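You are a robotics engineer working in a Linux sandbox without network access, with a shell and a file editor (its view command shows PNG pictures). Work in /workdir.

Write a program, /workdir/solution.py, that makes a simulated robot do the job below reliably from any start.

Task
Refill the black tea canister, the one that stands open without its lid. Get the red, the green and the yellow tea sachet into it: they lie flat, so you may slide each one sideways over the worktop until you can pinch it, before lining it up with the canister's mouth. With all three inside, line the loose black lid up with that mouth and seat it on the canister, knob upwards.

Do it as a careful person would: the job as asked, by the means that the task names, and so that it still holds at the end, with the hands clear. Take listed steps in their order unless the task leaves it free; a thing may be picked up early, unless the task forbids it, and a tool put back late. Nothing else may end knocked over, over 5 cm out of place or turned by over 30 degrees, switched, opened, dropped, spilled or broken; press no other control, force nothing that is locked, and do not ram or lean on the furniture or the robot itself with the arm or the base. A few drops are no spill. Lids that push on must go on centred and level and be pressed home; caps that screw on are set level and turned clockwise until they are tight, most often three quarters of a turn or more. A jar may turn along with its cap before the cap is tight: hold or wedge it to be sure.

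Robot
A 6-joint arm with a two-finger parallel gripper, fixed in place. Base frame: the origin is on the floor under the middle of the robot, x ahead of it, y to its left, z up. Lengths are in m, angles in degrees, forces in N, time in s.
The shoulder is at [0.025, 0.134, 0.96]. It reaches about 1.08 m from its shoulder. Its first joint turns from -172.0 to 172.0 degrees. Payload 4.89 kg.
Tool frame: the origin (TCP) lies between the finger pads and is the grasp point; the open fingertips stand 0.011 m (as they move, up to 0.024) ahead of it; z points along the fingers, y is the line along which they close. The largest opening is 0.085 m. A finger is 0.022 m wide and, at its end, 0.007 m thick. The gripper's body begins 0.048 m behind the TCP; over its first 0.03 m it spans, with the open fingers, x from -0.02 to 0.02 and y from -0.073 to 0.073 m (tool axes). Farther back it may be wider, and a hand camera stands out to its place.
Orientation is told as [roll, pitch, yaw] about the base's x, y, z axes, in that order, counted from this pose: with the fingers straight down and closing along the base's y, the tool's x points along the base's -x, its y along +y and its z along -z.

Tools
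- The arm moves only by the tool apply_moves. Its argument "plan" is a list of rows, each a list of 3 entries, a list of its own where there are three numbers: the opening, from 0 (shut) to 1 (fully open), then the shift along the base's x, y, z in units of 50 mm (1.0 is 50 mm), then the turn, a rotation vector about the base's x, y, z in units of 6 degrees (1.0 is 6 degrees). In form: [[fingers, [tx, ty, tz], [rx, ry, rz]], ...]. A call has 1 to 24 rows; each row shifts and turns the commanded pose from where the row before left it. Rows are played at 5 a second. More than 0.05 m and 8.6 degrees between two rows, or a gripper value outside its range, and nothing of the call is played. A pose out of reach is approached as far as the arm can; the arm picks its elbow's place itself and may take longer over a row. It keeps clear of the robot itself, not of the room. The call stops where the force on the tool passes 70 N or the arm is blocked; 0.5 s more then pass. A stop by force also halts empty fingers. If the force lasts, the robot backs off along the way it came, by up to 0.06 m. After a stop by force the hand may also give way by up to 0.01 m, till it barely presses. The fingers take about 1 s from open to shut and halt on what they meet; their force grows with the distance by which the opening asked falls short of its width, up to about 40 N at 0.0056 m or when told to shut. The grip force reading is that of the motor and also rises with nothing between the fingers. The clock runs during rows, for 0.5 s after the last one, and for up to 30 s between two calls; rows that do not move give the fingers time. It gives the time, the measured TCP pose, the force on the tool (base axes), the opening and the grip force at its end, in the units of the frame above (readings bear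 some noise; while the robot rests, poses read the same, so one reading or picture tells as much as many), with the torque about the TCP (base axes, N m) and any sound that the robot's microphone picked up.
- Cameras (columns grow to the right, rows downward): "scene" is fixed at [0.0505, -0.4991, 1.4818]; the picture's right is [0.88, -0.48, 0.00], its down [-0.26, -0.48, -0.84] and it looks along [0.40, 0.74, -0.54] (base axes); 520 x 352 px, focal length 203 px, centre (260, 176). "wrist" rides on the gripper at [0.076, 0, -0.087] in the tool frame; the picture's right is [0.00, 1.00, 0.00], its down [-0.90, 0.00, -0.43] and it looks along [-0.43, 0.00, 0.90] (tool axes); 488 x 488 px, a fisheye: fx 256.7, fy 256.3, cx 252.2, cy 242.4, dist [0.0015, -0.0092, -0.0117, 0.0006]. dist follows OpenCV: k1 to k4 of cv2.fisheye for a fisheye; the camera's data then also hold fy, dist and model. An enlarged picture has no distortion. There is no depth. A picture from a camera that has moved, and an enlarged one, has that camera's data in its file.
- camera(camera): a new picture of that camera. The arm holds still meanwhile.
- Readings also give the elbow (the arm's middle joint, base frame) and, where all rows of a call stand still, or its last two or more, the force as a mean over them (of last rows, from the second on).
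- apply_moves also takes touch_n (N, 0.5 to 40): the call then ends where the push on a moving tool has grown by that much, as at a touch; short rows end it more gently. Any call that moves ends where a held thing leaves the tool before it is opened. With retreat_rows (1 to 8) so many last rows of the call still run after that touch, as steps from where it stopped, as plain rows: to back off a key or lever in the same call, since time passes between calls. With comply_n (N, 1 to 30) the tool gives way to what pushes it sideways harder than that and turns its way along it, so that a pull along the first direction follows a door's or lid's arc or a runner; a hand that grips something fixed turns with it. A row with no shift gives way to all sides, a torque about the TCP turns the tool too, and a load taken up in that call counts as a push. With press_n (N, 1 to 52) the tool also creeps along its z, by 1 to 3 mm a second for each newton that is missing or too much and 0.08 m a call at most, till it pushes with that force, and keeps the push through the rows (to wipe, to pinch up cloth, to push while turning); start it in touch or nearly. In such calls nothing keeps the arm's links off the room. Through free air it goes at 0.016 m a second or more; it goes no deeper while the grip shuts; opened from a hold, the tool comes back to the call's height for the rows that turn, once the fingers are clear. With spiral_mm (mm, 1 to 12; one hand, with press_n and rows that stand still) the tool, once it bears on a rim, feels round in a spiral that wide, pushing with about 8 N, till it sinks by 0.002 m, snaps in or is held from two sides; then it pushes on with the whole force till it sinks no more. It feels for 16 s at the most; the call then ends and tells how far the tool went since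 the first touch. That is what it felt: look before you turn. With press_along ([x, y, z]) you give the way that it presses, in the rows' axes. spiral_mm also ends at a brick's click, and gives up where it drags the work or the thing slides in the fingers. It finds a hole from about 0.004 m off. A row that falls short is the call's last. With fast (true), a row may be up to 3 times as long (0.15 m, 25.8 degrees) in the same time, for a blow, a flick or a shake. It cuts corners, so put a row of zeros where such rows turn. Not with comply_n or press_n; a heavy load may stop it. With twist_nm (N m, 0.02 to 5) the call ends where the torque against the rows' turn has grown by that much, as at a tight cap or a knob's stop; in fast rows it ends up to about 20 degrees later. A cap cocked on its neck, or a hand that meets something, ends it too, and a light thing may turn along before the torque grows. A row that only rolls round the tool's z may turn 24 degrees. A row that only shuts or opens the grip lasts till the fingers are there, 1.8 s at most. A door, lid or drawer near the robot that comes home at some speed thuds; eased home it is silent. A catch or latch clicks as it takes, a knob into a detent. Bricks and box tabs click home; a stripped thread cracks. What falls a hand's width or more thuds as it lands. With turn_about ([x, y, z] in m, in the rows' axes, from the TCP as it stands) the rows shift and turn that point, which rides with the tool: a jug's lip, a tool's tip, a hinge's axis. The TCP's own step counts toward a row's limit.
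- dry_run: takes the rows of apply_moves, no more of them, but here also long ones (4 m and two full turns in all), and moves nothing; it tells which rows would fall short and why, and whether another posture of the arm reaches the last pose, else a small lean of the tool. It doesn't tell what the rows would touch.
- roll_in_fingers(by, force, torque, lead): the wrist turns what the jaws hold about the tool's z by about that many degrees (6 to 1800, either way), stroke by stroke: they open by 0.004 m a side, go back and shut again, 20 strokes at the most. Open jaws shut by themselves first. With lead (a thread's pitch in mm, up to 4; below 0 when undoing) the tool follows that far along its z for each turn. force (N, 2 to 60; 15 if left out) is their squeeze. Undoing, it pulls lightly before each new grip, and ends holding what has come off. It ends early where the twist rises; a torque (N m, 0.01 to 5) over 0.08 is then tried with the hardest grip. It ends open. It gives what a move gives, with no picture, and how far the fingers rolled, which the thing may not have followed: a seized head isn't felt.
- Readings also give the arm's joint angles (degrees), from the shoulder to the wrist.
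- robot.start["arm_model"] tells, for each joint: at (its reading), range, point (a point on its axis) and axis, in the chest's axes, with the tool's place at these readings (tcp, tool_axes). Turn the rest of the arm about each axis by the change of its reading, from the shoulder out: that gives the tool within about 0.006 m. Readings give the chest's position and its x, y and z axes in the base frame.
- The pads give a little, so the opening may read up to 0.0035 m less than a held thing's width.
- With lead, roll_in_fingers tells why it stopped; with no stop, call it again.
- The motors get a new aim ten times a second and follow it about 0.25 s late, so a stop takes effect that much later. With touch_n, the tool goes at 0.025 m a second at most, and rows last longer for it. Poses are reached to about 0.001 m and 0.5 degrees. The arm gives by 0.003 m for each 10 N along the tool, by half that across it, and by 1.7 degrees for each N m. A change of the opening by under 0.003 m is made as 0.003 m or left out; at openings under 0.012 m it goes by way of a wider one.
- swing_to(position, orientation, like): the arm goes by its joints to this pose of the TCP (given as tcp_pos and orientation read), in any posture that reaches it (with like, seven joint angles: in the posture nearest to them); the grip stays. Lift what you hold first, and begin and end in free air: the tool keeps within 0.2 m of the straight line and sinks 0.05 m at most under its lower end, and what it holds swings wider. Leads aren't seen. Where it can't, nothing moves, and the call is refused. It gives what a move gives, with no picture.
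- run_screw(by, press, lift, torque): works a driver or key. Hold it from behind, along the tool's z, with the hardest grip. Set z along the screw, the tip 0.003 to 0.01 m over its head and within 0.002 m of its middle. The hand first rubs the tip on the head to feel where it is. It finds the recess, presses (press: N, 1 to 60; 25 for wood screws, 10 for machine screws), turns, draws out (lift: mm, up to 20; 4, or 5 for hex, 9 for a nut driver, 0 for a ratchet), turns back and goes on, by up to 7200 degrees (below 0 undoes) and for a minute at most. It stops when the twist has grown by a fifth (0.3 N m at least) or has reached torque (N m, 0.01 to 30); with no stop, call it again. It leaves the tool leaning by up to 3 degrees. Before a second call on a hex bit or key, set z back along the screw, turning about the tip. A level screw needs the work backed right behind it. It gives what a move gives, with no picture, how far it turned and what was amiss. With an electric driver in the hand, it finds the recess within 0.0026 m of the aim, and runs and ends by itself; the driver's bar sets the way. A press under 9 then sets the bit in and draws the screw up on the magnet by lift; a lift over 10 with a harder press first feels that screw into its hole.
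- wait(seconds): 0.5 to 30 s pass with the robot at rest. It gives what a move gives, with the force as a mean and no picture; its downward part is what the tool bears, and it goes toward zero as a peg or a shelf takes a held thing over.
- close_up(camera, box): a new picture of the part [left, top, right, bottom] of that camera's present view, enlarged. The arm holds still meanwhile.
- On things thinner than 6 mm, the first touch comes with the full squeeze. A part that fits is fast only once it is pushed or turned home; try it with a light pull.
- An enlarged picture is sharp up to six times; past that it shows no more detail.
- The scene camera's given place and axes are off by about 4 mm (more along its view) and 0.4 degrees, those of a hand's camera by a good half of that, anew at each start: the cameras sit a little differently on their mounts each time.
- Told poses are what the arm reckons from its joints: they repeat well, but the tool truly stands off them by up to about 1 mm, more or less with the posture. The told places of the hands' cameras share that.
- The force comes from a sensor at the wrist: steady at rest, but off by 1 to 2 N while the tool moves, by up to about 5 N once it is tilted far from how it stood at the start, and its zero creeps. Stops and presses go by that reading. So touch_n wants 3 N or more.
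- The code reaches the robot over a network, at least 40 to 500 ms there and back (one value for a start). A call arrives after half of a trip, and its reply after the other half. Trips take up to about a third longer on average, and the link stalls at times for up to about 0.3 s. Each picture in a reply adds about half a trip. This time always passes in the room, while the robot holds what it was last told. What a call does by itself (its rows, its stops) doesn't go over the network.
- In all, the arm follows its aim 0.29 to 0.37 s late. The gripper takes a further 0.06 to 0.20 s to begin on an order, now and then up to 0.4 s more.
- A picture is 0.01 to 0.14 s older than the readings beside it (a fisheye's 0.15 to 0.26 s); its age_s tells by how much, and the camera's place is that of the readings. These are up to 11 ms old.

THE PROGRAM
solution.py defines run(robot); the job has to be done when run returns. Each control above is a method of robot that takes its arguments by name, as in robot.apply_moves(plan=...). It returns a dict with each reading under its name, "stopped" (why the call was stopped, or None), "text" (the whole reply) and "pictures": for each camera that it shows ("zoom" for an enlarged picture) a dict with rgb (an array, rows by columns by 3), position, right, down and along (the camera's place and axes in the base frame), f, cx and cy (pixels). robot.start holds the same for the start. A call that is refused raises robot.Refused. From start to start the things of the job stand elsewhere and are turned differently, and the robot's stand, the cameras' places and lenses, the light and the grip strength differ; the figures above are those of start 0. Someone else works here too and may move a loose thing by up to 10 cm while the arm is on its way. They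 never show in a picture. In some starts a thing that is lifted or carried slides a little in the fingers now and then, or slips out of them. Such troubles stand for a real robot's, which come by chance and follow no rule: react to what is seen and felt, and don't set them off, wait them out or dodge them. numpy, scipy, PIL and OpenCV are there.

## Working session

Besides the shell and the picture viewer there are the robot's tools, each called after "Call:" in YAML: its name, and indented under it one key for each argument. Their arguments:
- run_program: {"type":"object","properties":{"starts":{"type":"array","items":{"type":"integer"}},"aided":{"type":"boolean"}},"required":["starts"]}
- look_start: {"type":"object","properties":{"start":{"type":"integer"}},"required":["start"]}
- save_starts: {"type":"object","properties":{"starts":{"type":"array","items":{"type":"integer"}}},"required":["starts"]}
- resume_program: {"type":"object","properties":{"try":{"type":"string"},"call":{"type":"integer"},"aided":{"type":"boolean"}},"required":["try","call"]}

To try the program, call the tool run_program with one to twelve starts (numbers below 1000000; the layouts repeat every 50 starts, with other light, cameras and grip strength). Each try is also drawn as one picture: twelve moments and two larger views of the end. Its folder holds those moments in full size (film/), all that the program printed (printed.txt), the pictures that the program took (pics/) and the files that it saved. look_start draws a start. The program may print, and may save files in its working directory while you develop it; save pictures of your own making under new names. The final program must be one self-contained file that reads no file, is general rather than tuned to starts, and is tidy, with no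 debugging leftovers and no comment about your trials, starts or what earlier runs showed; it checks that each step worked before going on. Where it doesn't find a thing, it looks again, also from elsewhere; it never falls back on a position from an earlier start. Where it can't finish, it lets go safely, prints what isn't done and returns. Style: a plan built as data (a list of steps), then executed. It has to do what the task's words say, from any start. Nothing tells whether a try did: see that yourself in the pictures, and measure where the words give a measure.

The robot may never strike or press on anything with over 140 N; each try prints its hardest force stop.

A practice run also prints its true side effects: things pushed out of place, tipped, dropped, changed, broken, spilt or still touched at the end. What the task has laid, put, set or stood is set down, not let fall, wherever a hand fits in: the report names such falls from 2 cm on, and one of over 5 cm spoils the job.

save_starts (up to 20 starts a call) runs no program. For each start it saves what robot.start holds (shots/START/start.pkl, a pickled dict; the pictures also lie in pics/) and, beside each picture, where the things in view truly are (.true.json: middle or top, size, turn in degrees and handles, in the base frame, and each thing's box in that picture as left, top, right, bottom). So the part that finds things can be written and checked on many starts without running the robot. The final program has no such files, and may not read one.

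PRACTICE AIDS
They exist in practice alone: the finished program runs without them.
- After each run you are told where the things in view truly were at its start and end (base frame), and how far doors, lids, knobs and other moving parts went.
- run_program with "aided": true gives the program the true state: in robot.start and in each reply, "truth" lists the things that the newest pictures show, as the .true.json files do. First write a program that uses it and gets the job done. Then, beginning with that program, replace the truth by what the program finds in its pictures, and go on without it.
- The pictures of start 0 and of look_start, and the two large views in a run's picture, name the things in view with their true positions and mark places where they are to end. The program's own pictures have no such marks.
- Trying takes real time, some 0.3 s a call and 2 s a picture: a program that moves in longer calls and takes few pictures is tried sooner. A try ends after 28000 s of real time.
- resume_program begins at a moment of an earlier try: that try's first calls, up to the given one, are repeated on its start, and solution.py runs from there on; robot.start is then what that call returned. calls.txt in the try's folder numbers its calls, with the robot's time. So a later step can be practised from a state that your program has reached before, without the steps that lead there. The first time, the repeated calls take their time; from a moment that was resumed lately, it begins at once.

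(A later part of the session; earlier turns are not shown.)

```bash
cd /workdir/dev; cat src/30_see*
```

```text
# ---------------------------------------------------------------- pictures

def moved_frame(x, frame):
    """A frame (origin, axes) shifted by x[:3] and turned by x[3:], both along its own axes."""
    origin, axes = frame
    return origin + axes @ x[:3], axes @ Rotation.from_rotvec(x[3:]).as_matrix()


def level_grid(centre, span, step):
    line = np.arange(-span, span, step)
    return centre + np.stack(np.meshgrid(line, line, [0.0], indexing="ij"), -1)[:, :, 0]


def camera_axes(picture):
    return np.array([picture[k] for k in ("right", "down", "along")], float).T


def hand_parts(opening):
    """The corners, in the tool frame, of the parts of the hand that its camera sees."""
    face, tip = opening / 2, fingertip(opening)
    body = [(x, y, z) for x in (-0.02, 0.02) for y in (-0.04, 0.04) for z in (-0.064, -0.11)]
    pad = [(x, face + y, tip + z) for x in (-0.0115, 0.0115) for y in (-0.001, 0.008) for z in (0, -0.039)]
    back = [(x, face + y, tip + z) for x in (-0.008, 0.008)
            for y, z in ((0.013, -0.005), (0.03, -0.045), (0.005, -0.045))]
    link = [(x, y, z) for x in (-0.02, 0.02)
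            for y, z in ((face, tip - 0.04), (face + 0.033, tip - 0.043), (0.006, -0.075), (0.07, -0.09))]
    return [np.array(body)] + [np.array(part) * (1, side, 1) for part in (pad, back, link) for side in (1, -1)]


class View:
    """A picture of the hand camera, with the place of the tool and a corrected place of the camera."""

    def __init__(self, picture, reading, mount, error):
        self.data, self.opening = picture, reading["opening"]
        told = camera_axes(picture)
        self.tool = np.array(reading["tcp_pos"]), told @ mount[1].T
        self.told = self.tool[0] + self.tool[1] @ mount[0], told
        self.eye, self.axes = moved_frame(error, self.told)
        rgb = cv2.GaussianBlur(picture["rgb"].astype(np.float32), (0, 0), 0.7)
        low = rgb.min(2)
        bright = (low >= np.percentile(low, 80)) & (low <= np.percentile(low, 97))
        self.rgb = rgb / np.maximum(np.median(rgb[bright], axis=0), 1)
        self.value = self.rgb.max(2)
        self.open_air = self.lens_circle()
        for part in hand_parts(reading["opening"]):
            self.hide(part)

    def pixels(self, points, frame=None):
        eye, axes = frame or (self.eye, self.axes)
        x, y, z = np.moveaxis((points - eye) @ axes, -1, 0)
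        if self.data.get("model") == "fisheye":
            aside = np.maximum(np.hypot(x, y), 1e-9)
            angle = np.minimum(np.arctan2(aside, z), 1.3)
            scale = angle * np.polyval(np.append(self.data["dist"][::-1], 1), angle ** 2) / aside
        else:
            scale = 1 / np.maximum(z, 1e-3)
        return np.stack([self.data["cx"] + self.data["f"] * x * scale,
                         self.data["cy"] + self.data.get("fy", self.data["f"]) * y * scale], -1)

    def pixel_size(self, point):
        return np.linalg.norm(point - self.eye) / self.data["f"]

    def at(self, image, points, frame=None):
        """The image's values where these points appear; zero outside the picture."""
        uv = np.clip(self.pixels(points, frame), -9, 9999).astype(np.float32).reshape(-1, 2)
        rows = np.resize(uv, (len(uv) // 1024 + 1, 1024, 2))
        return cv2.remap(image, rows, None, cv2.INTER_LINEAR).ravel()[:len(uv)].reshape(points.shape[:-1])

    def clear(self, points):
        return self.at(self.open_air, points) > 0.9

    def lens_circle(self):
        mask = np.zeros(self.value.shape, np.float32)
        ring = self.eye + (1.65 * heading(np.arange(0, 360, 10.0)) + UP) @ self.axes.T
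        return cv2.fillConvexPoly(mask, np.round(self.pixels(ring)).astype(np.int32), 1)

    def hide(self, part):
        """Leave out what lies behind these points of the tool frame."""
        uv = np.clip(self.pixels(self.tool[0] + part @ self.tool[1].T), -3000, 3000)
        hull = cv2.convexHull(np.round(uv).astype(np.int32))
        cv2.fillConvexPoly(self.open_air, hull, 0)
        cv2.polylines(self.open_air, [hull], True, 0, 5)

    def colour(self, name):
        """From zero to one: how surely each pixel has this colour, even if glare has paled it."""
        hue = cv2.cvtColor(self.rgb, cv2.COLOR_RGB2HSV)[..., 0]
        chroma = (self.value - self.rgb.min(2)) / (self.value + 0.15)
        middle, spread, least = HUES[name]
        return np.float32(ramp(np.abs(wrap(hue - middle)), spread + 3, spread - 3) * ramp(chroma, least, 1.8 * least)
                          * ramp(self.value, 0.08, 0.14) * self.open_air)

    def tint(self, name):
        """A smooth measure of a colour, whose steps mark the edges of a thing of that colour."""
        return (self.rgb @ np.float32(TINTS[name])) / (self.value + 0.15)


def fit_outline(view, image, outline, start, spread, reaches, least):
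    """Move a model's outline onto the steps down in an image.

    outline(x) gives points and their outward directions. The result is the fitted x and the
    share of the outline that lies on a step of at least the given height.
    """
    x, share = np.array(start, float), 0.0
    for reach in reaches:
        points, outward = outline(x)
        offsets = np.linspace(-1.5 * reach, 1.5 * reach, 121)
        across = points[:, None] + offsets[:, None] * outward[:, None]
        sums = np.cumsum(view.at(image, across), axis=1)
        steps = (2 * sums[:, 20:-20] - sums[:, :-40] - sums[:, 40:]) / 20
        best = steps.argmax(1)
        good = (steps.max(1) > least) & (best > 0) & (best < 80) & view.clear(across[:, 40:81:10]).all(1)
        if good.sum() < 8:
            return x, 0.0
        found = points + (offsets[best + 20] + reach / 80)[:, None] * outward
        along = np.cross(np.linalg.svd(outward, full_matrices=False)[2][2], outward)
        sheet = unit(np.cross(found - view.eye, along))
        sheet /= (sheet * outward).sum(1, keepdims=True)
        scale = max(reach / 6, 0.0004)

        def misses(y):
            return ((outline(y)[0] - found) * sheet).sum(1)[good] / scale

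        def residuals(y):
            miss = misses(y)
            return np.append(np.sign(miss) * np.sqrt(np.log1p(miss ** 2)), (y - start) / spread)

        x = least_squares(residuals, x, x_scale=spread, max_nfev=12).x
        share = (np.abs(misses(x)) * scale < max(reach / 3, 0.001)).sum() / len(points)
    return x, share


def silhouette(view, feet, profile, count):
    """Points on the outline of upright round things as the view sees them, and their outward directions."""
    outward = heading(np.arange(count) * 360.0 / count)
    radius, height = np.array(profile).T
    feet = np.asarray(feet)[..., None, :]
    out = (((feet - view.eye) * outward).sum(-1)[..., None] + radius) / np.maximum(
        view.eye[2] - feet[..., 2:] - height, 0.01)
    ring = out.argmax(-1)[..., None]
    return feet + radius[ring] * outward + height[ring] * UP, outward


def black_score(view, feet, profile, slack):
    """For each foot: the evidence that a black thing of this profile stands there, and how much is in view."""
    points, outward = silhouette(view, feet, profile, 28)
    inside, outside = points - slack * outward, points + slack * outward
    seen = view.clear(inside) & view.clear(outside)
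    dark, light = view.at(view.value, inside), view.at(view.value, outside)
    edge = ramp((light + 0.04) / (dark + 0.04), 1.4, 2.4) - 1.5 * ramp(dark, 0.3, 0.5)
    return (edge * seen).mean(-1), seen.mean(-1)


def has_left(view, foot, profile):
    """Whether the view shows bare worktop where a black thing should be."""
    points, outward = silhouette(view, foot, profile, 60)
    inside = points - 0.012 * outward
    bright = view.clear(inside) & (view.at(view.rgb.min(2), inside) > 0.4)
    return bright.sum() >= 7


def fit_black(view, foot, profile, reaches, lift=1e-5):
    """The foot of a black round thing fitted to its outline; lift is how far its height may differ."""
    pixel = view.pixel_size(foot + profile[-1][1] * UP)
    x, share = fit_outline(view, -np.sqrt(view.value),
                           lambda x: silhouette(view, x[:3], np.subtract(profile, (x[3], 0)), 90),
                           np.append(foot, 1.3 * pixel), np.array([0.03, 0.03, lift, pixel / 3]),
                           np.maximum(reaches, 3.5 * pixel), 0.13)
    return x[:3], share


def copper_at(view, centre, radius):
    """The share of a small level disc that is seen to look like copper."""
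    disc = centre + radius * np.vstack([r * heading(np.arange(0, 360, 20.0)) for r in (0.3, 0.6, 0.85)])
    red, _, blue = (view.at(channel, disc) for channel in cv2.split(view.rgb))
    return np.mean(view.clear(disc) & (red - blue > 0.025 + 0.2 * red))


def sachet_outline(view, frame, blur):
    """Points on the outline of a sachet, whose frame lies in its middle, and their outward directions."""
    origin, axes = frame
    points, outward = [], []
    for k, side in product((0, 1), (1, -1)):
        out = side * axes[:, k]
        edge = origin + out * (SACHET[k] / 2 - blur)
        face = np.sign((view.eye - edge) @ axes[:, 2]) * axes[:, 2] * (SACHET[2] / 2 - 0.001)
        edge = edge + (-face if (view.eye - edge) @ out > 0 else face)
        points.append(edge + np.linspace(-0.42, 0.42, 16)[:, None] * SACHET[1 - k] * axes[:, 1 - k])
        outward.append(np.tile(out, (16, 1)))
    return np.vstack(points), np.vstack(outward)


def fit_sachet(view, colour, frame, spread, reaches):
    """A sachet's frame fitted to its outline; spread bounds its shift and turn along its own axes."""
    blur = view.pixel_size(frame[0])
    x, share = fit_outline(view, view.tint(colour), lambda x: sachet_outline(view, moved_frame(x[:6], frame), x[6]),
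                           np.append(np.zeros(6), blur / 2), np.append(spread, blur / 4), reaches, 0.035)
    return moved_frame(x[:6], frame), share


def fit_lying(view, colour, frame):
    return fit_sachet(view, colour, frame, (0.02, 0.02, 1e-5, 1e-5, 1e-5, 0.3), (0.008, 0.004, 0.003))


def spot_sachet(view, colour, centre, span):
    """The best place and turn for a sachet lying within span of the centre, and its share of fitting outline."""
    step = 0.003
    grid = level_grid(centre, span, step)
    evidence = view.at(view.colour(colour), grid + UP * SACHET[2] / 2)
    u, v = np.meshgrid(*[np.arange(-19, 20) * step] * 2, indexing="ij")
    best = (0.3, None, None)
    for turn in np.arange(0, 180, 10.0):
        c, s, _ = heading(turn)
        beyond = np.maximum(np.abs(c * u + s * v) - SACHET[0] / 2, np.abs(c * v - s * u) - SACHET[1] / 2)
        kernel = np.where(beyond < 0, np.where(beyond > -0.008, 1.3, 0.8), -1.0 * (beyond < 0.008))
        score = cv2.filter2D(evidence, -1, (kernel / (beyond < 0).sum()).astype(np.float32),
                             borderType=cv2.BORDER_CONSTANT)
        if score.max() > best[0]:
            best = score.max(), grid[np.unravel_index(score.argmax(), score.shape)], turn
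    if best[1] is None:
        return None, 0.0
    frames = [(best[1], Rotation.from_euler("z", best[2] + k, degrees=True).as_matrix()) for k in (0, 90)]
    return max((fit_lying(view, colour, frame) for frame in frames), key=lambda fit: fit[1])


def topmost_colour(view, foot):
    """The colour of the sachet that lies uppermost on the canister's dark floor, or None."""
    floor = level_grid(foot + 0.015 * UP, MOUTH, 0.003).reshape(-1, 3)
    floor = floor[np.linalg.norm((floor - foot)[:, :2], axis=1) < MOUTH]
    rgb = np.stack([view.at(cv2.GaussianBlur(channel, (0, 0), 2), floor) for channel in cv2.split(view.rgb)], -1)
    rgb = rgb[np.argsort(rgb.sum(1))]
    glow = rgb[-len(rgb) // 4:].mean(0) - rgb[:len(rgb) // 3].mean(0)
    hue = wrap(cv2.cvtColor(glow[None, None], cv2.COLOR_RGB2HSV)[0, 0, 0])
    return next((name for name, (low, high) in HUES_IN_SHADE.items() if low < hue <= high and np.ptp(glow) > 0.003),
                None)


def pad_error(view):
    """The camera's shift and turn on its mount, from where the edges of the open finger pads appear."""
    face, tip = view.opening / 2, fingertip(view.opening)
    edges = (((-0.005, face, tip - 0.0012), (0.008, face, tip - 0.0012), (0, -1, 0)),
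             ((-0.0105, face, tip - 0.008), (-0.0105, face, tip - 0.035), (0, -1, 0)),
             ((0.011, face + 0.0019, tip - 0.006), (0.011, face + 0.0019, tip - 0.034), (0, 1, 0)))
    lines = [np.array(edge) * (1, side, 1) @ view.tool[1].T for edge in edges for side in (1, -1)]
    points = view.tool[0] + np.vstack([np.linspace(a, b, 12) for a, b, _ in lines])
    along = np.repeat([unit(b - a) for a, b, _ in lines], 12, axis=0)
    outward = np.repeat([out for _, _, out in lines], 12, axis=0)
    image, spread = -np.sqrt(view.value), np.array([0.004, 0.004, 0.004, 0.001, 0.001, 0.005])

    def contrast(shift):
        frame = moved_frame(np.append(shift, np.zeros(3)), view.told)
        return np.minimum(view.at(image, points - 0.001 * outward, frame)
                          - view.at(image, points + 0.001 * outward, frame), 0.3).mean()

    line = np.arange(-0.006, 0.0061, 0.001)
    error = np.append(max(product(line, line, line[::2]), key=contrast), np.zeros(3))
    for reach in (0.002, 0.001):
        frame = moved_frame(error, view.told)
        offsets = np.linspace(-reach, reach, 41)
        across = points[:, None] + offsets[:, None] * outward[:, None]
        steps = -np.gradient(cv2.GaussianBlur(view.at(image, across, frame), (15, 1), 2.5), axis=1)
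        found = view.pixels(points + offsets[steps.argmax(1), None] * outward, frame)
        run = unit(view.pixels(points + 0.001 * along, frame) - view.pixels(points, frame))

        def misses(x):
            off = view.pixels(points, moved_frame(x, view.told)) - found
            return off[:, 0] * run[:, 1] - off[:, 1] * run[:, 0]

        error = least_squares(lambda x: np.append(misses(x) / 0.4, x / spread), error, loss="soft_l1",
                              x_scale=spread).x
    return error, np.mean(np.abs(misses(error)) < 1.0)


def find_corner(view):
    """The frame (depth, right, up) at the inner corner of the L-shaped worktop, and its edges' contrast."""
    light = np.log(view.rgb.min(2) + 0.04)
    depth, right = np.meshgrid(np.arange(-0.1, 0.9, 0.004), np.arange(-0.3, 0.7, 0.004), indexing="ij")
    best, run = (-1.0, None), 100
    for turn in np.arange(38, 52.1, 0.5):
        axes = np.array([heading(turn), heading(turn - 90), UP]).T
        points = np.stack([depth, right, np.full_like(depth, TOP - EDGE_DROP)], -1) @ axes.T
        image, seen = view.at(light, points), view.clear(points)
        inward, sideways = (np.clip(np.gradient(image, axis=k), -0.4, 0.4) * seen for k in (0, 1))
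        score = cv2.blur(inward, (run, 1), anchor=(run - 1, 0)) + cv2.blur(sideways, (1, run), anchor=(0, run - 1))
        score[:run] = score[:, :run] = 0
        if score.max() > best[0]:
            best = score.max(), (points[np.unravel_index(score.argmax(), score.shape)] * (1, 1, 0), axes)
    return best[::-1]
```

```bash
cd /workdir/dev; cat src/40_arm* src/50_room*
```

```text
# ---------------------------------------------------------------- the arm's controls

class Arm:
    """The robot's controls in terms of poses, with its latest reading."""

    def __init__(self, robot):
        self.robot, self.reading, self.grip = robot, robot.start, WIDEST
        picture = robot.start["pictures"]["wrist"]
        self.mount = (picture["position"] - self.pose[:3]) @ self.axes, self.axes.T @ camera_axes(picture)
        self.error = np.zeros(6)
        self.first_view = View(picture, self.reading, self.mount, self.error)

    @property
    def axes(self):
        return Rotation.from_euler("xyz", self.reading["orientation"], degrees=True).as_matrix() * (-1, 1, -1)

    @property
    def pose(self):
        """The measured pose; its yaw counts whole turns of the last joint."""
        x, y, z = self.axes.T
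        pose = np.append(self.reading["tcp_pos"], (bearing(y) - 90, np.degrees(np.arctan2(x[2], -z[2]))))
        pose[3] += 360 * np.round((arm_posture(pose[None])[1][0] - self.reading["joint angles"][-1]) / 360)
        return pose

    @property
    def opening(self):
        return self.reading["opening"]

    def row(self, shift=(0, 0, 0), turn=(0, 0, 0)):
        return [float(self.grip / WIDEST), [float(s) / 0.05 for s in shift], [float(t) / 6 for t in turn]]

    def play(self, rows, **options):
        """Play the rows; the result is why the arm stopped short, or None."""
        for first in range(0, len(rows), 24):
            try:
                self.reading = self.robot.apply_moves(plan=rows[first:first + 24], **options)
            except self.robot.Refused as refusal:
                raise Setback(f"a move was refused: {refusal}") from None
            if self.reading["stopped"]:
                return self.reading["stopped"]
        return None

    def move(self, *goals, step=0.04, **options):
        """Follow straight lines through the goals; the result is why the arm stopped short, or None."""
        here, axes, rows = self.pose, self.axes, []
        for goal in goals:
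            for pose in between(here, goal, step, 7.0)[1:]:
                turn = Rotation.from_matrix(tool_axes(pose) @ axes.T).as_rotvec(degrees=True)
                rows.append(self.row(pose[:3] - here[:3], turn))
                here, axes = pose, tool_axes(pose)
            rows.append(self.row())
        return self.play(rows + [self.row()], **options)

    def go(self, *goals, **options):
        """Move, and insist on arriving."""
        stopped = self.move(*goals, **options)
        if not stopped and np.linalg.norm(self.pose[:3] - goals[-1][:3]) > 0.0015:
            stopped = self.move(goals[-1], **options)
        if stopped or not near(self.pose, goals[-1]):
            raise Setback(f"the arm did not arrive: {stopped or 'it fell short'}")

    def touch(self, goal, force=4):
        """Go gently towards a goal until something is felt."""
        if not self.move(goal, step=0.004, touch_n=force):
            raise Setback("nothing was felt where a touch was due")

    def press(self, force, **options):
        return self.play([self.row()] * 10, press_n=force, press_along=[0, 0, -1], **options)

    def set_grip(self, opening):
        if abs(opening - self.grip) > 0.001:
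            self.grip = opening
            self.play([self.row()] * 5)

    def view(self, box=None):
        reply = self.robot.close_up(camera="wrist", box=box) if box else self.robot.camera(camera="wrist")
        return View(reply["pictures"]["zoom" if box else "wrist"], self.reading, self.mount, self.error)


# ---------------------------------------------------------------- what is known of the room

def kind(name):
    return name.split()[0]


class Room:
    """The kitchen's frame, the feet of the black things and the frames of the lying sachets."""

    def __init__(self):
        self.kitchen, self.feet, self.sachets = None, {}, {}

    def local(self, points):
        return (points - self.kitchen[0]) @ self.kitchen[1]

    def place(self, depth, right, up):
        return self.kitchen[0] + self.kitchen[1] @ (depth, right, up)

    def exposure(self, points):
        """How far these points stray at most from where a falling thing would stay on the worktop."""
        return max(box_gap(self.local(points), *SAFE_GROUND).max(), 0)

    def gap(self, points, skip=None):
        """Each point's distance from everything but the thing to skip."""
        local = self.local(points)
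        gaps = [box_gap(local, *box) for box in FITTINGS]
        gaps += [cone_gap(local, self.local(foot) + (depth, right, 0), *cone)
                 for name, foot in self.feet.items() if name != skip for depth, right, *cone in KEEP_OUT[kind(name)]]
        gaps += [box_gap((points - origin) @ axes, -SACHET / 2, SACHET / 2) - 0.002
                 for colour, (origin, axes) in self.sachets.items() if colour != skip]
        return np.min(gaps, 0)

    def worth(self, spot, skip=None):
        """How good a place is for taking a thing from: open around and above, safe and well within reach."""
        return (min(self.gap(spot, skip), 0.13) + min(self.gap(spot + 0.6 * UP), 0.08) / 2 - 2 * self.exposure(spot)
                - max(np.linalg.norm((spot - AXIS)[:2]) - 0.76, 0))

    def spare(self, poses, opening, load, skip):
        """For each pose, the least room left: to things, to the arm's full stretch, to its last joint's stop."""
        stretch, roll, links = arm_posture(poses)
        balls = np.vstack([hand_balls(opening), load])
        radii = np.append(balls[:, 3], np.full(links.shape[1], LINK_RADIUS))
        gaps = self.gap(np.hstack([placed(balls, poses), links]), skip) - radii
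        return np.min([gaps.min(1), (REACH - stretch) / 2, (ROLL_LIMIT - np.abs(roll)) / 500], 0)

    def cheapest(self, ways, skip=None, taken=None, least=0.0):
        """The cheapest way that is clear, or None. Tight ways cost more, the way already taken costs less."""
        best, lowest = None, np.inf
        priced = [(way.cost - 1.5 * bool(taken and all(map(near, way.poses, taken.poses))), way) for way in ways]
        for cost, way in sorted(priced, key=lambda pair: pair[0]):
            if cost >= lowest:
                break
            poses = np.vstack([between(a, b, 0.02, 10) for a, b in zip(way.poses, way.poses[1:])])
            spare = self.spare(poses, way.opening, way.load, skip).min()
            cost += 1.2 * ramp(spare, 0.012, 0.0) + 100 * max(-spare, 0)
            if spare >= least and cost < lowest:
                best, lowest = way, cost
        return best

    def route(self, start, goal, opening, load):
        """Poses that lead up from the start and over to the goal: directly, or turning the hand at a hub."""
        ways = []
        for slant in (0, 1):
            up = raised(start, TRAVEL, slant)
            routes = [[up, goal]]
            for spot in HUBS:
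                hub = self.place(*spot, max(min(up[2], goal[2]), TRAVEL))
                routes.append([up, np.append(hub, up[3:]), np.append(hub, goal[3:]), goal])
            for poses in routes:
                places = np.array([start] + poses)[:, :3]
                cost = np.linalg.norm(np.diff(places, axis=0), axis=1).sum() + 0.2 * len(poses)
                ways.append(Way(cost + (10 * self.exposure(places[1:]) if len(load) else 0),
                                [start] + poses, opening, load))
        way = self.cheapest(ways, least=min(self.spare(np.array([start, goal]), opening, load, None).min(), 0) - 0.003)
        if way is None:
            raise Setback("there is no clear route for the arm")
        return way.poses[1:]

    def search_black(self, views, name, centre, span):
        """The likeliest foot of a black thing around the centre, clear of the other ones; or None."""
        profile = PROFILES[kind(name)]
        feet = level_grid(centre * (1, 1, 0) + TOP * UP, span, 0.008).reshape(-1, 3)
        free = box_gap(self.local(feet), *WORK_AREA) < 0
        for other, foot in self.feet.items():
            if other != name:
                free &= np.linalg.norm((feet - foot)[:, :2], axis=1) > (0.13 if other == "kettle" else 0.105)
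        feet = feet[free]
        if len(feet) == 0:
            return None
        evidence, seen = np.array([black_score(view, feet, profile, 0.008) for view in views]).transpose(1, 0, 2)
        score = evidence.sum(0) / (seen.sum(0) + 0.3)
        best = score.argmax()
        if score[best] < (0.52 if name == "lid" else 0.45):
            return None
        foot, share = fit_black(views[evidence[:, best].argmax()], feet[best], profile, (0.012, 0.005))
        return foot if share > 0.4 else feet[best]

    def take_stock(self, views):
        """Find the kettle, the canisters and the lid anew. The open canister is the one without a knob."""
        known, self.feet, middle = self.feet.get("canister"), {}, self.place(0.28, 0.0, TOP)
        for name in ("kettle", "closed 1", "closed 2", "closed 3", "lid"):
            foot = self.search_black(views, name, middle, 0.55)
            if foot is not None:
                self.feet[name] = foot
        knobs = {name: max(copper_at(view, foot + (SEATED + KNOB_HEIGHT) * UP, KNOB_RADIUS) for view in views)
                 for name, foot in self.feet.items() if name.startswith("closed")}
        if known is not None:
            knobs = {name: knob for name, knob in knobs.items() if np.linalg.norm(self.feet[name] - known) < 0.125}
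        name = min(knobs, key=knobs.get, default=None)
        if name is None or known is None and knobs[name] > 0.15:
            self.feet.update({} if known is None else {"canister": known})
            raise Setback("no open canister is seen")
        self.feet["canister"] = self.feet.pop(name)
        if "lid" not in self.feet and knobs[name] > 0.1:
            self.feet["lid"] = self.feet["canister"] + SEATED * UP

    def track(self, view):
        """Follow the canisters and the lid if someone has moved them."""
        for name, foot in self.feet.items():
            if name != "kettle" and has_left(view, foot, PROFILES[kind(name)]):
                foot = self.search_black([view], name, foot, 0.13)
                if foot is None:
                    raise Setback(f"the {name} is no longer where it was")
                self.feet[name] = foot

    def search_sachet(self, view, colour):
        return spot_sachet(view, colour, self.place(0.25, -0.05, TOP + SACHET[2] / 2), 0.42)
```

```bash
cd /workdir/dev; cat src/55_ways* src/70_run*
```

```text
# ---------------------------------------------------------------- ways to take and to bring things

def yaws_at(point, first, step):
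    """The yaws, in steps from the first, that the last joint may allow at this place."""
    yaws = first + step * np.arange(-540 // step, 540 // step)
    return yaws[np.abs(yaws - bearing(point - AXIS) + 10) < 185]


def in_hand(frame, pose):
    """A frame of the room as seen from the tool."""
    return (frame[0] - pose[:3]) @ tool_axes(pose), tool_axes(pose).T @ frame[1]


def load_balls(name, frame):
    """Balls along the edge of the lid or of a sachet."""
    if name == "lid":
        points, radius = (LID_RADIUS - 0.005) * heading(np.arange(0, 360, 30.0)) + LID_PLUG * UP, LID_PLUG
    else:
        points, radius = np.array(list(product((-0.5, 0, 0.5), (-0.5, 0, 0.5), (0,)))) * SACHET, SACHET[2] / 2
    return np.column_stack([frame[0] + points @ frame[1].T, np.full(len(points), radius)])


def width_across(frame, yaw):
    """The side of a sachet that fingers at this yaw close on."""
    return SACHET[np.abs(heading(yaw + 90) @ frame[1]).argmax()]


def way_down(cost, poses, hover, slant, opening, load=NO_LOAD):
    """A way from the travel height down to a hover and on through the poses."""
    above = shifted(poses[0], hover * UP)
    return Way(cost + 0.05 * slant, [raised(above, TRAVEL, slant), above, *poses], opening, load)


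def pinch_ways(colour, frame):
    """Ways to pinch a lying sachet by two opposite edges."""
    origin, axes = frame
    for yaw, pitch, along, play, slant in product(yaws_at(origin, bearing(axes[:, 0]), 90),
                                                  (0, 12, -12, 24, -24, 35, -35, 45), (0, 0.01, -0.01),
                                                  (0.013, 0.008), (0, 1)):
        width = width_across(frame, yaw)
        grip = fingers_on(origin + along * heading(yaw) - SACHET[2] / 2 * UP, width + play, yaw, pitch)
        cost = (pitch / 26) ** 2 + 30 * abs(along) + 40 * width - 80 * play + abs(yaw - EASY_YAW) / 1000
        load = load_balls(colour, in_hand((origin + 0.025 * UP, axes), grip))
        yield way_down(cost, [grip], 0.03, slant, width + play, load if slant else NO_LOAD)


def slide_ways(room, colour):
    """Ways to drag a sachet by its upper face towards more open ground."""
    origin, axes = room.sachets[colour]
    edge = load_balls(colour, (origin, axes))[:, :3]
    for direction in heading(np.arange(0, 360, 30.0)):
        swept = edge + np.array([0.02, 0.04, 0.06])[:, None, None] * direction
        if room.gap(swept, colour).min() < min(room.gap(edge, colour).min(), 0) - 0.001:
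            continue
        worth = room.worth(origin + 0.05 * direction, colour)
        for yaw, pitch, slant in product(yaws_at(origin, 0, 15), (0, 15, -15, 30, -30, 45, 55), (0, 1)):
            start = fingers_on(origin - 0.018 * direction + SACHET[2] / 2 * UP, 0.0, yaw, pitch)
            yield way_down(abs(pitch) / 30 - 60 * worth, [start, shifted(start, 0.06 * direction)], 0.05, slant, 0.0)


def knob_pose(foot, yaw, pitch):
    """The pose that holds the lid's knob with the fingertips just clear of its dome."""
    back = (LID_DOME + 0.002 + finger_drop(2 * KNOB_RADIUS, pitch) - KNOB_HEIGHT) / np.cos(np.radians(pitch))
    return pose_with((0, 0, back), foot + KNOB_HEIGHT * UP, yaw, pitch)


def knob_ways(room):
    """Ways to grip the lid's knob. Those that cannot reach the mouth come last: they serve to move the lid."""
    foot = room.feet["lid"]
    for pitch in PITCHES:
        frame = in_hand((foot, np.eye(3)), knob_pose(foot, 0, pitch))
        load = load_balls("lid", frame)
        seat = room.cheapest(mouth_ways(room, frame[0], load, 2 * KNOB_RADIUS, (pitch,), LID_STOPS, EASY_YAW),
                             "lid", least=0.005)
        cost, seat_yaw = (seat.cost, seat.poses[0][3]) if seat else (20 + pitch / 40, EASY_YAW)
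        for yaw, slant in product(yaws_at(foot, 0, 15), (0, 1)):
            yield way_down(cost + abs(yaw - seat_yaw) / 300, [knob_pose(foot, yaw, pitch)], 0.045, slant, 0.062,
                           load if slant else NO_LOAD)


def holding_over(point, middle, load, yaw, pitch):
    """The pose that holds a load's middle over a point, with load and fingers just above it."""
    pose = pose_with(middle, point, yaw, pitch)
    lowest = (placed(load, pose[None])[0, :, 2] - load[:, 3]).min(initial=pose[2] - finger_drop(0.0, pitch))
    return shifted(pose, (point[2] + 0.016 - lowest) * UP)


def mouth_ways(room, middle, load, opening, pitches, stops, yaw_now):
    """Ways that come level towards the canister's mouth, with stops at these distances before it."""
    canister = room.feet["canister"]
    for yaw, pitch in product(yaws_at(canister, 0, 15), pitches):
        over = holding_over(canister + CANISTER_HEIGHT * UP, middle, load, yaw, pitch)
        poses = [raised(shifted(over, back * heading(yaw)), TRAVEL) for back in stops] + [over]
        cost = abs(pitch - 10) / 40 + abs(yaw - yaw_now) / 400 + 10 * room.exposure(np.array(poses)[:, :3])
        yield Way(cost, poses, opening, load)


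def set_down_ways(room, middle, load, pitch, yaw_now):
    """Ways to set a load down level on open worktop."""
    for spot in level_grid(room.place(0.22, -0.03, TOP), 0.2, 0.04).reshape(-1, 3):
        worth = room.worth(spot)
        for yaw, slant in product(yaws_at(spot, yaw_now, 60), (0, 1)):
            yield way_down(abs(yaw - yaw_now) / 100 - 60 * worth, [holding_over(spot, middle, load, yaw, pitch)],
                           0.02, slant, WIDEST, load)

# ---------------------------------------------------------------- the plan

Task = namedtuple("Task", "goal steps arguments needs")

SURVEY = Task("the worktop is surveyed", [Job.find_kitchen, Job.calibrate, Job.survey], (), [])
SACHETS = [Task(f"the {colour} sachet is in the canister",
                [Job.locate, Job.pinch, Job.line_up_sachet, Job.let_in, Job.check_inside], (colour,), [SURVEY])
           for colour in ("red", "green", "yellow")]
PLAN = [SURVEY, *SACHETS,
        Task("the lid is seated", [Job.grip_lid, Job.line_up_lid, Job.seat_lid, Job.press_home], (), SACHETS),
        Task("the hand is clear", [Job.withdraw], (), [SURVEY])]
ATTEMPTS = 10


def carry_out(job, task):
    """Run a task's steps, starting over after each setback; the result tells whether it is done."""
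    for attempt in range(ATTEMPTS):
        try:
            if attempt:
                job.recover()
            for step in task.steps:
                if not job.inside.intersection(task.arguments):
                    step(job, *task.arguments)
            return True
        except Setback as setback:
            print(f"Setback: {setback}.")
    with suppress(Setback):
        job.free_hand()
    return False


def run(robot):
    job, done = Job(robot), []
    for task in PLAN:
        if all(need in done for need in task.needs) and carry_out(job, task):
            done.append(task)
        print(f"{'Done' if task in done else 'NOT DONE'}: {task.goal}.")
```

```bash
cd /workdir/dev; cat src/60_job*
```

```text
# ---------------------------------------------------------------- the steps of the job

Held = namedtuple("Held", "name frame width pitch")


class Job:
    """The steps. Each checks its own outcome and raises Setback if it is not as it should be."""

    def __init__(self, robot):
        self.arm, self.room, self.held = Arm(robot), Room(), None
        self.pinches, self.inside, self.second_go = dict.fromkeys(HUES, 0), set(), False

    # ---- moving and looking

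    @property
    def load(self):
        return load_balls(*self.held[:2]) if self.held else NO_LOAD

    def travel(self, goal):
        poses = self.room.route(self.arm.pose, goal, self.arm.opening, self.load)
        self.arm.go(*poses, step=0.025 if self.held else 0.04)
        self.check_hold()

    def rise(self):
        """Go up to the travel height by the clearer way, and open the empty hand."""
        clear = shifted(self.arm.pose, 0.03 * UP * (self.arm.pose[2] < TRAVEL))
        self.arm.go(clear, step=0.01)
        ways = [Way(slant / 20, [clear, raised(clear, TRAVEL, slant)], self.arm.opening, NO_LOAD) for slant in (0, 1)]
        self.arm.go(self.room.cheapest(ways, least=-1).poses[1])
        self.arm.set_grip(WIDEST)

    def view_from(self, depth, right, up, yaw, pitch, box=None):
        yaw += bearing(self.room.kitchen[1][:, 0])
        self.travel(within_reach(pose_with(self.arm.mount[0], self.room.place(depth, right, up), yaw, pitch)))
        return self.arm.view(box)

    def look(self):
        """Take a picture from here, and bring the held thing, the canister and the lid up to date."""
        view = self.arm.view()
        if self.held:
            self.measure_load(view)
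            middle = self.load[:, :3].mean(0)
            view.hide(middle + 1.1 * (self.load[:, :3] - middle))
        self.room.track(view)
        return view

    def check_hold(self):
        if self.held and self.arm.opening < self.held.width - 0.002:
            name, self.held = self.held.name, None
            raise Setback(f"the {name} has slipped from the fingers")

    def measure_load(self, view):
        """Find how the held thing sits in the fingers."""
        (tcp, axes), (origin, turn) = view.tool, self.held.frame
        frame = tcp + axes @ origin, axes @ turn
        if self.held.name == "lid":
            foot, share = fit_black(view, frame[0], PROFILES["lid"], (0.012, 0.005, 0.002), 0.01)
            frame = foot, frame[1]
        else:
            frame, share = fit_sachet(view, self.held.name, frame, (0.005, 0.005, 0.003, 0.1, 0.1, 0.03),
                                      (0.01, 0.005, 0.002))
        if share > 0.3:
            self.held = self.held._replace(frame=((frame[0] - tcp) @ axes, axes.T @ frame[1]))

    def measure_black(self, view, name):
        foot, share = fit_black(view, self.room.feet[name], PROFILES[name], (0.012, 0.005, 0.002))
        if share < 0.3:
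            raise Setback(f"the {name}'s outline is not clear")
        self.room.feet[name] = foot

    def measure_sachets(self, view, wanted):
        """Refine the places of the sachets in view, and insist on seeing the wanted one."""
        for colour, known in list(self.room.sachets.items()):
            frame, share = fit_lying(view, colour, known)
            if share < 0.85:
                other, better = spot_sachet(view, colour, known[0], 0.17)
                if better > share + 0.12:
                    frame, share = other, better
            in_view = max(view.clear(sachet_outline(view, known, 0)[0]).mean(), 0.4)
            if share > (0.45 * in_view if colour == wanted else 0.8):
                self.room.sachets[colour] = frame
            elif colour == wanted:
                raise Setback(f"the {colour} sachet is no longer where it was")

    def approach(self, name, ways):
        """Bring the hand down to a hover over a thing, looking on the way.

        ways() lists the ways to it as it lies at present. The result is the one taken, or None if none is clear.
        """
        way = None
        for _ in range(9):
            taken, way = way, self.room.cheapest(ways(), name, way)
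            if way is None or taken and near(self.arm.pose, way.poses[1]):
                return way
            if taken and near(self.arm.pose, way.poses[0]):
                self.arm.set_grip(way.opening)
                self.arm.go(way.poses[1], touch_n=6)
            else:
                self.travel(way.poses[0])
            view = self.look()
            if name == "lid":
                self.measure_black(view, name)
            else:
                self.measure_sachets(view, name)
        raise Setback(f"the {name} does not keep its place")

    def take(self, name, frame, width):
        """Grip a thing of this width firmly, and lift it."""
        self.arm.set_grip(0.0)
        if not width - 0.0025 < self.arm.opening < width + 0.003:
            raise Setback(f"the fingers did not close on the {name}: they stand {self.arm.opening:.4f} m apart")
        pose = self.arm.pose
        origin, axes = in_hand(frame, pose)
        self.held, self.second_go = Held(name, (origin * (1, 0, 1), axes), self.arm.opening, pose[4]), False
        self.room.feet.pop(name, None)
        self.room.sachets.pop(name, None)
        self.arm.go(shifted(pose, 0.03 * UP), step=0.01)
        self.check_hold()

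    def let_go(self, play):
        width, self.held = self.arm.opening, None
        self.arm.set_grip(min(width + play, WIDEST))

    # ---- getting to know the room

    def find_kitchen(self):
        """Find the worktop's inner corner, looking from above it until two looks agree."""
        self.room.kitchen, _ = find_corner(self.arm.first_view)
        for _ in range(4):
            before = self.room.kitchen[0]
            self.room.kitchen, contrast = find_corner(self.view_from(*OVERVIEW))
            if contrast > 0.3 and np.linalg.norm(self.room.kitchen[0] - before) < 0.04:
                return
        raise Setback("the worktop's corner is not clear")

    def calibrate(self):
        """Correct the camera's place on the hand by how it sees the finger pads against the bare worktop."""
        error, share = pad_error(self.view_from(*PLAIN_SPOT, box=PADS_IN_PICTURE))
        if share > 0.5:
            self.arm.error = error

    def survey(self):
        views = [self.view_from(*spot) for spot in SURVEY_SPOTS]
        self.room.take_stock(views)
        shares, self.room.sachets = dict.fromkeys(HUES, 0.45), {}
        for view in views:
            for colour in [colour for colour in HUES if shares[colour] < 0.95 and colour not in self.inside]:
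                frame, share = self.room.search_sachet(view, colour)
                if share > shares[colour]:
                    shares[colour], self.room.sachets[colour] = share, frame

    def peek(self):
        """Look straight down into the canister; the result is the colour of the uppermost sachet in it."""
        eye = self.room.feet["canister"] + (CANISTER_HEIGHT + 0.17) * UP
        here, ways = self.arm.pose, []
        for yaw, pitch in product(yaws_at(eye, here[3], 15), range(0, 60, 10)):
            pose = pose_with(self.arm.mount[0], eye, yaw, pitch)
            ways.append(Way(np.abs(pose - here)[3:].sum() / 100, [pose, pose], self.arm.opening, NO_LOAD))
        way = self.room.cheapest(ways)
        if way is None:
            raise Setback("the camera cannot be brought over the canister")
        self.travel(way.poses[0])
        view = self.look()
        return topmost_colour(view, self.room.feet["canister"])

    def locate(self, colour):
        """Look from more places for a sachet that has not been seen, and at last in the canister itself."""
        for spot in SEARCH_SPOTS:
            if self.held or colour in self.room.sachets:
                return
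            view = self.view_from(*spot)
            self.room.track(view)
            frame, share = self.room.search_sachet(view, colour)
            if share > 0.5:
                self.room.sachets[colour] = frame
        if colour not in self.room.sachets:
            if self.peek() != colour:
                raise Setback(f"the {colour} sachet is seen neither on the worktop nor in the canister")
            self.inside.add(colour)

    # ---- the sachets

    def slide(self, colour):
        """Drag a sachet a few centimetres towards open ground with the shut fingertips."""
        way = self.approach(colour, lambda: slide_ways(self.room, colour))
        if way is None:
            raise Setback(f"there is no room to reach the {colour} sachet")
        start, end = way.poses[2:]
        self.arm.go(shifted(start, 0.015 * UP), touch_n=6)
        self.arm.touch(shifted(start, -0.004 * UP))
        self.arm.move(shifted(self.arm.pose, (end - start)[:3]), step=0.006, press_n=4, press_along=[0, 0, -1])
        origin, axes = self.room.sachets[colour]
        self.room.sachets[colour] = origin + (self.arm.pose - start)[:3] * (1, 1, 0), axes
        self.rise()
        self.measure_sachets(self.look(), colour)

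    def pinch(self, colour):
        """Pinch a sachet by two edges, sliding it first if it is hemmed in or has proved hard to take."""
        if self.held:
            return
        self.pinches[colour] += 1
        if self.pinches[colour] % 3 == 0:
            self.slide(colour)
        for _ in range(6):
            way = self.approach(colour, lambda: pinch_ways(colour, self.room.sachets[colour]))
            if way is not None:
                break
            self.slide(colour)
        else:
            raise Setback(f"the {colour} sachet stays hemmed in")
        grip, frame = way.poses[2], self.room.sachets[colour]
        width = width_across(frame, grip[3])
        self.arm.set_grip(way.opening)
        self.arm.go(way.poses[1], shifted(grip, 0.012 * UP), step=0.01)
        self.arm.touch(shifted(grip, -0.006 * UP))
        if abs(self.arm.pose[2] - grip[2]) > 0.003:
            raise Setback(f"a finger came down on something beside the {colour} sachet")
        swing = finger_drop(width, grip[4]) - finger_drop(self.arm.opening, grip[4])
        self.arm.go(shifted(self.arm.pose, (swing + 0.0008) * UP))
        self.take(colour, frame, width)

    def line_up(self, pitches, stops):
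        """Bring the held thing over the canister's mouth, looking at both from the stops on the way."""
        way, stop = None, 0
        for _ in range(10):
            way = self.room.cheapest(mouth_ways(self.room, self.held.frame[0], self.load, self.arm.opening,
                                                pitches, stops, self.arm.pose[3]), taken=way)
            if way is None:
                raise Setback("there is no clear way to the canister's mouth")
            stop = next((k + 1 for k, pose in enumerate(way.poses[:-1]) if stop and near(self.arm.pose, pose)), 0)
            if stop == len(stops):
                self.arm.go(raised(way.poses[-1], TRAVEL), way.poses[-1], step=0.02)
                return self.check_hold()
            self.travel(way.poses[stop])
            view = self.look()
            stop += 1
            if stop == len(stops) and near(self.arm.pose, way.poses[-2]):
                self.measure_black(view, "canister")
        raise Setback("the canister does not keep its place")

    def line_up_sachet(self, colour):
        self.line_up(PITCHES, SACHET_STOPS)

    def let_in(self, colour):
        """Lower the sachet into the mouth as far as the hand fits, and let go of it."""
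        canister, over = self.room.feet["canister"], self.arm.pose
        poses = np.array([shifted(over, -depth * UP) for depth in np.arange(0, 0.14, 0.002)])
        balls = hand_balls(self.held.width + 0.008)
        gaps = cone_gap(placed(balls, poses), canister, BELLY, MOUTH, CANISTER_HEIGHT, True) - balls[:, 3]
        deepest = poses[np.argmax(gaps.min(1) < 0.006)]
        self.arm.move(deepest, touch_n=4)
        self.check_hold()
        if self.arm.pose[2] > deepest[2] + 0.012:
            raise Setback(f"the {colour} sachet caught on the rim")
        self.let_go(0.007)
        self.arm.go(raised(over, TRAVEL), step=0.02)

    def check_inside(self, colour):
        if self.peek() != colour:
            self.survey()
            if colour in self.room.sachets:
                raise Setback(f"the {colour} sachet lies outside the canister")
        self.inside.add(colour)

    # ---- the lid

    def grip_lid(self):
        if self.held:
            return
        if "lid" not in self.room.feet:
            raise Setback("the lid is not seen")
        way = self.approach("lid", lambda: knob_ways(self.room))
        if way is None:
            raise Setback("there is no room to reach the lid's knob")
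        self.arm.go(*way.poses[1:], step=0.01, touch_n=5)
        self.take("lid", (self.room.feet["lid"], np.eye(3)), 2 * KNOB_RADIUS)

    def line_up_lid(self):
        self.line_up((self.held.pitch,), LID_STOPS)

    def seat_lid(self):
        """Lower the lid until it bears, feel for the mouth if it sits on the rim, and press it home."""
        canister, over = self.room.feet["canister"], self.arm.pose
        seated = pose_with(self.held.frame[0], canister + SEATED * UP, *over[3:])
        self.arm.touch(shifted(seated, -0.012 * UP), 5)
        if self.arm.pose[2] > seated[2] + 0.003:
            self.arm.press(12, spiral_mm=4)
        self.arm.press(15)
        if self.arm.pose[2] > seated[2] + 0.003:
            raise Setback("the lid sits on the rim")
        self.let_go(0.02)
        self.arm.go(shifted(self.arm.pose, 0.05 * UP), step=0.015)

    def press_home(self):
        """Press on the knob with the shut fingertips; its height tells whether the lid is home."""
        self.look()
        self.arm.set_grip(0.0)
        home = fingers_on(self.room.feet["canister"] + (SEATED + LID_HEIGHT) * UP, 0.0, *self.arm.pose[3:])
        self.arm.go(shifted(home, 0.015 * UP), step=0.015)
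        self.arm.touch(shifted(home, -0.008 * UP))
        self.arm.press(20)
        self.arm.go(shifted(home, 0.01 * UP))
        self.arm.touch(shifted(home, -0.008 * UP))
        proud = self.arm.pose[2] - home[2]
        self.arm.go(shifted(home, 0.04 * UP))
        if abs(proud) > 0.0025:
            raise Setback(f"the lid's knob stands {proud * 1000:.1f} mm higher than when seated")

    def withdraw(self):
        self.arm.set_grip(WIDEST)
        self.view_from(*SURVEY_SPOTS[1])

    # ---- after a setback

    def set_down(self):
        way = self.room.cheapest(set_down_ways(self.room, self.held.frame[0], self.load, self.held.pitch,
                                               self.arm.pose[3]))
        if way is not None:
            self.travel(way.poses[0])
            self.arm.go(way.poses[1], touch_n=6)
        self.arm.move(np.append((*self.arm.pose[:2], TOP), self.arm.pose[3:]), step=0.005, touch_n=4)
        self.let_go(0.01)

    def free_hand(self):
        """Set down what is held, and loosen the fingers from whatever else they may have caught."""
        with suppress(Setback):
            self.check_hold()
        if self.held:
            self.set_down()
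        elif self.arm.opening > self.arm.grip + 0.001:
            self.let_go(0.01)
        self.rise()

    def recover(self):
        """Give a thing that is still held a second go; else free the hand and take stock again."""
        with suppress(Setback):
            self.check_hold()
        if self.held and not self.second_go:
            self.second_go = True
            self.arm.go(shifted(self.arm.pose, 0.03 * UP), step=0.01)
        elif self.room.feet:
            self.free_hand()
            self.survey()
```

```bash
cd /workdir/dev; cat show.py pics.py replay.py exp3.py tail.py; python3 show.py 016_start29 8 24 200; cat ../runs/016_start29/printed.txt | head -40
```

```text
import sys
from common import *
L=readlog(sys.argv[1]); a=int(sys.argv[2]) if len(sys.argv)>2 else 0; b=int(sys.argv[3]) if len(sys.argv)>3 else 999
for i,(n,k,r) in enumerate(L):
    if not a<=i<=b: continue
    if 'tcp_pos' in r:
        print(i,r['clock'],len(k.get('plan',[])),{x[:6]:y for x,y in k.items() if x not in('plan','press_along')} or '',r['tcp_pos'],r['orientation'][1:],'F',r['force'][2],'op',r['opening'],r['grip_force'],(r.get('stopped') or '')[:int(sys.argv[4]) if len(sys.argv)>4 else 20])
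    else: print(i,n)
"""pics.py cols size gamma run:idx,idx ..."""
import sys
from common import *
cols,size,gam=int(sys.argv[1]),int(sys.argv[2]),float(sys.argv[3]); ims=[]
for a in sys.argv[4:]:
    d,ix=a.split(':'); L=readlog(d); P=[i for i,l in enumerate(L) if l[0] in('camera','close_up')]
    for i in (P if ix=='all' else P[int(ix[:-1]):] if ix.endswith('+') else [min(P,key=lambda j:abs(j-int(x))) for x in ix.split(',')]):
        im=list(L[i][2]['pictures'].values())[0]['rgb'][...,::-1]; im=cv2.resize(im,(size,size),interpolation=cv2.INTER_AREA if size<488 else cv2.INTER_CUBIC)
        im=(255*(im/255.)**gam).astype(np.uint8).copy(); cv2.putText(im,f'{d[9:]}:{i}',(3,14),0,0.5,(0,255,255),1); ims.append(im)
while len(ims)%cols: ims.append(np.zeros_like(ims[0]))
cv2.imwrite('a.png',np.vstack([np.hstack(ims[i:i+cols]) for i in range(0,len(ims),cols)]))
"""replay.py run [n]: feed a recorded run to the present source; prints measuring errors where truth was recorded"""
import sys,time
from common import readlog
exec(open('prog.py').read())
np.set_printoptions(precision=1,suppress=True,linewidth=200)
NM={'red':'black tea sachet','green':'green tea sachet','yellow':'camomile sachet','lid':'tea canister lid','canister':'tea canister'}
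class End(BaseException): pass
class Fake:
    class Refused(Exception): pass
    def __init__(s,L): s.L=L; s.start=L[0][2]; s.i=0; s.truth={}
    def __getattr__(s,name):
        def call(**k):
            s.i+=1
            if s.i>=len(s.L) or s.L[s.i][0]!=name: raise End(f'end at {s.i} {name}')
            r=s.L[s.i][2]
            if name=='camera': s.truth={t['name']:t for t in r.get('truth',[])}
            return r
        return call
def hooks(fake):
    ob,os_,ol=Job.measure_black,Job.measure_sachets,Job.measure_load
    def terr(name,p,view,dz):
        t=fake.truth.get(NM[name])
        if not t: return ''
        y=view.tool[1][:,1]; A=np.array([np.cross(UP,y)*-1,y,UP]).T
        return ((p+dz*UP-t['centre'])@A*1000)
    def mb(s,view,name):
        ob(s,view,name); print('  ',fake.i,name,terr(name,s.room.feet[name],view,0.024 if name=='lid' else 0.0725),round(LAST[0],2))
    def ms(s,view,c):
        os_(s,view,c); print('  ',fake.i,c,terr(c,s.room.sachets[c][0],view,0))
    def ml(s,view):
        b=s.held.frame[0]; ol(s,view); n=s.held.name; print('  ',fake.i,'held',n,terr(n,view.tool[0]+view.tool[1]@s.held.frame[0],view,0.024*(n=='lid')),'prior',terr(n,view.tool[0]+view.tool[1]@b,view,0.024*(n=='lid')),round(LAST[0],2))
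    Job.measure_black,Job.measure_sachets,Job.measure_load=mb,ms,ml
    return lambda: (setattr(Job,'measure_black',ob),setattr(Job,'measure_sachets',os_),setattr(Job,'measure_load',ol))
LAST=[0]; _fo=fit_outline
def fit_outline(*a,**k):
    r=_fo(*a,**k); LAST[0]=r[1]; return r
if __name__=='__main__':
  for d in sys.argv[1:]:
    print(d); f=Fake(readlog(d)); undo=hooks(f)
    try: run(f)
    except End as e: print(e)
    undo()

def _run(robot):
    np.set_printoptions(precision=1,suppress=True,linewidth=200)
    robot.start=dict(robot.start,pictures=robot.camera(camera="wrist")["pictures"]); arm=Arm(robot); arm.grip=0.0; over=arm.pose
    def T(n): return [t for t in arm.reading['truth'] if t['name']==n][0]
    def off(): return (np.array(T('tea canister lid')['centre'])-T('tea canister')['centre'])*1000-[0,0,89]
    def say(tag,ref):
        r=arm.reading; F=np.array(r['force'])-ref['force']; M=np.array(r['moment'])-ref['moment']
        print('  ',tag,off(),'tilt',T('tea canister lid')['tilt'],'z %.1f'%(arm.pose[2]*1000),'F',F,'c',np.array([-M[1],M[0]])/max(F[2],1)*1000,'can',T('tea canister')['centre'][:2],T('tea canister')['yaw'])
    for n,d in enumerate([(2,0),(0,2),(-2,0),(0,-2),(3,0),(0,3),(-3,0),(0,-3),(3,3),(-4,0),(0,-5)]):
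        goal=shifted(arm.pose,np.append((np.array(d)-off()[:2])/1000,0)); goal[2:]=over[2:]
        arm.go(goal); arm.play([arm.row()]*3); ref=arm.reading; print(d,off(),T('tea canister lid')['tilt'])
        arm.touch(shifted(goal,-0.035*UP),5); say('touch',ref)
        arm.press(6); say('p6   ',ref)
        arm.press(14); say('p14  ',ref)
        if off()[2]>1.5: arm.press(10,comply_n=1.5); say('compl',ref)
        up=arm.pose; up[2:]=over[2:]; arm.go(up)


class Recorder:
    def __init__(s, robot):
        import pickle
        s.r=robot; s.start=robot.start; s.Refused=robot.Refused; s.f=open('log.pkl','wb'); s.p=pickle
        s.p.dump(('start',{},robot.start),s.f); s.f.flush()
    def __getattr__(s, name):
        def call(**k):
            r=getattr(s.r,name)(**k); s.p.dump((name,k,r),s.f); s.f.flush(); return r
        return call
_run=run
def run(robot):
    _run(Recorder(robot))
8 camera
9 23.1 10  [0.6138, 0.4945, 1.236] [-14.8, 4.3] F -1.0 op 0.0853 0.2 
10 camera
11 43.5 24  [0.6879, 0.4434, 1.1195] [21.7, -108.2] F -0.7 op 0.0853 0.0 
12 46.7 11  [0.8418, 0.4842, 1.1194] [29.9, -134.7] F -0.9 op 0.0853 0.0 
13 camera
14 51.3 5  [0.8417, 0.4842, 1.1195] [29.9, -134.7] F -1.2 op 0.0 24.0 
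15 57.8 6 {'touch_': 6} [0.8449, 0.4885, 0.9919] [30.0, -135.2] F -0.8 op 0.0 24.4 
16 camera
17 61.0 6  [0.8448, 0.4882, 1.0214] [29.9, -135.2] F -1.6 op 0.0 24.0 
18 63.0 5  [0.8448, 0.4884, 1.1204] [30.1, -135.2] F -1.5 op 0.0 24.7 
19 66.1 5  [0.8448, 0.4884, 1.1205] [30.1, -135.2] F -1.5 op 0.0853 0.0 
20 72.5 24  [0.7222, 0.3236, 1.1207] [7.1, -34.4] F 0.0 op 0.0853 0.0 
21 78.0 23  [0.8114, 0.1466, 1.2354] [-14.8, 59.5] F -0.8 op 0.0853 0.1 
22 camera
23 81.6 9  [0.7541, 0.3368, 1.2275] [-10.1, 39.7] F -1.0 op 0.0853 0.0 
24 camera
Done: the worktop is surveyed.
Setback: the red sachet is no longer where it was.
Setback: the red sachet is no longer where it was.
Setback: the red sachet is no longer where it was.
Setback: the red sachet is no longer where it was.
Setback: the red sachet is no longer where it was.
Setback: the red sachet is no longer where it was.
Setback: the red sachet is no longer where it was.
Setback: the red sachet is no longer where it was.
Setback: the red sachet is no longer where it was.
Setback: the red sachet is no longer where it was.
NOT DONE: the red sachet is in the canister.
Done: the green sachet is in the canister.
Done: the yellow sachet is in the canister.
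NOT DONE: the lid is seated.
Done: the hand is clear.
```

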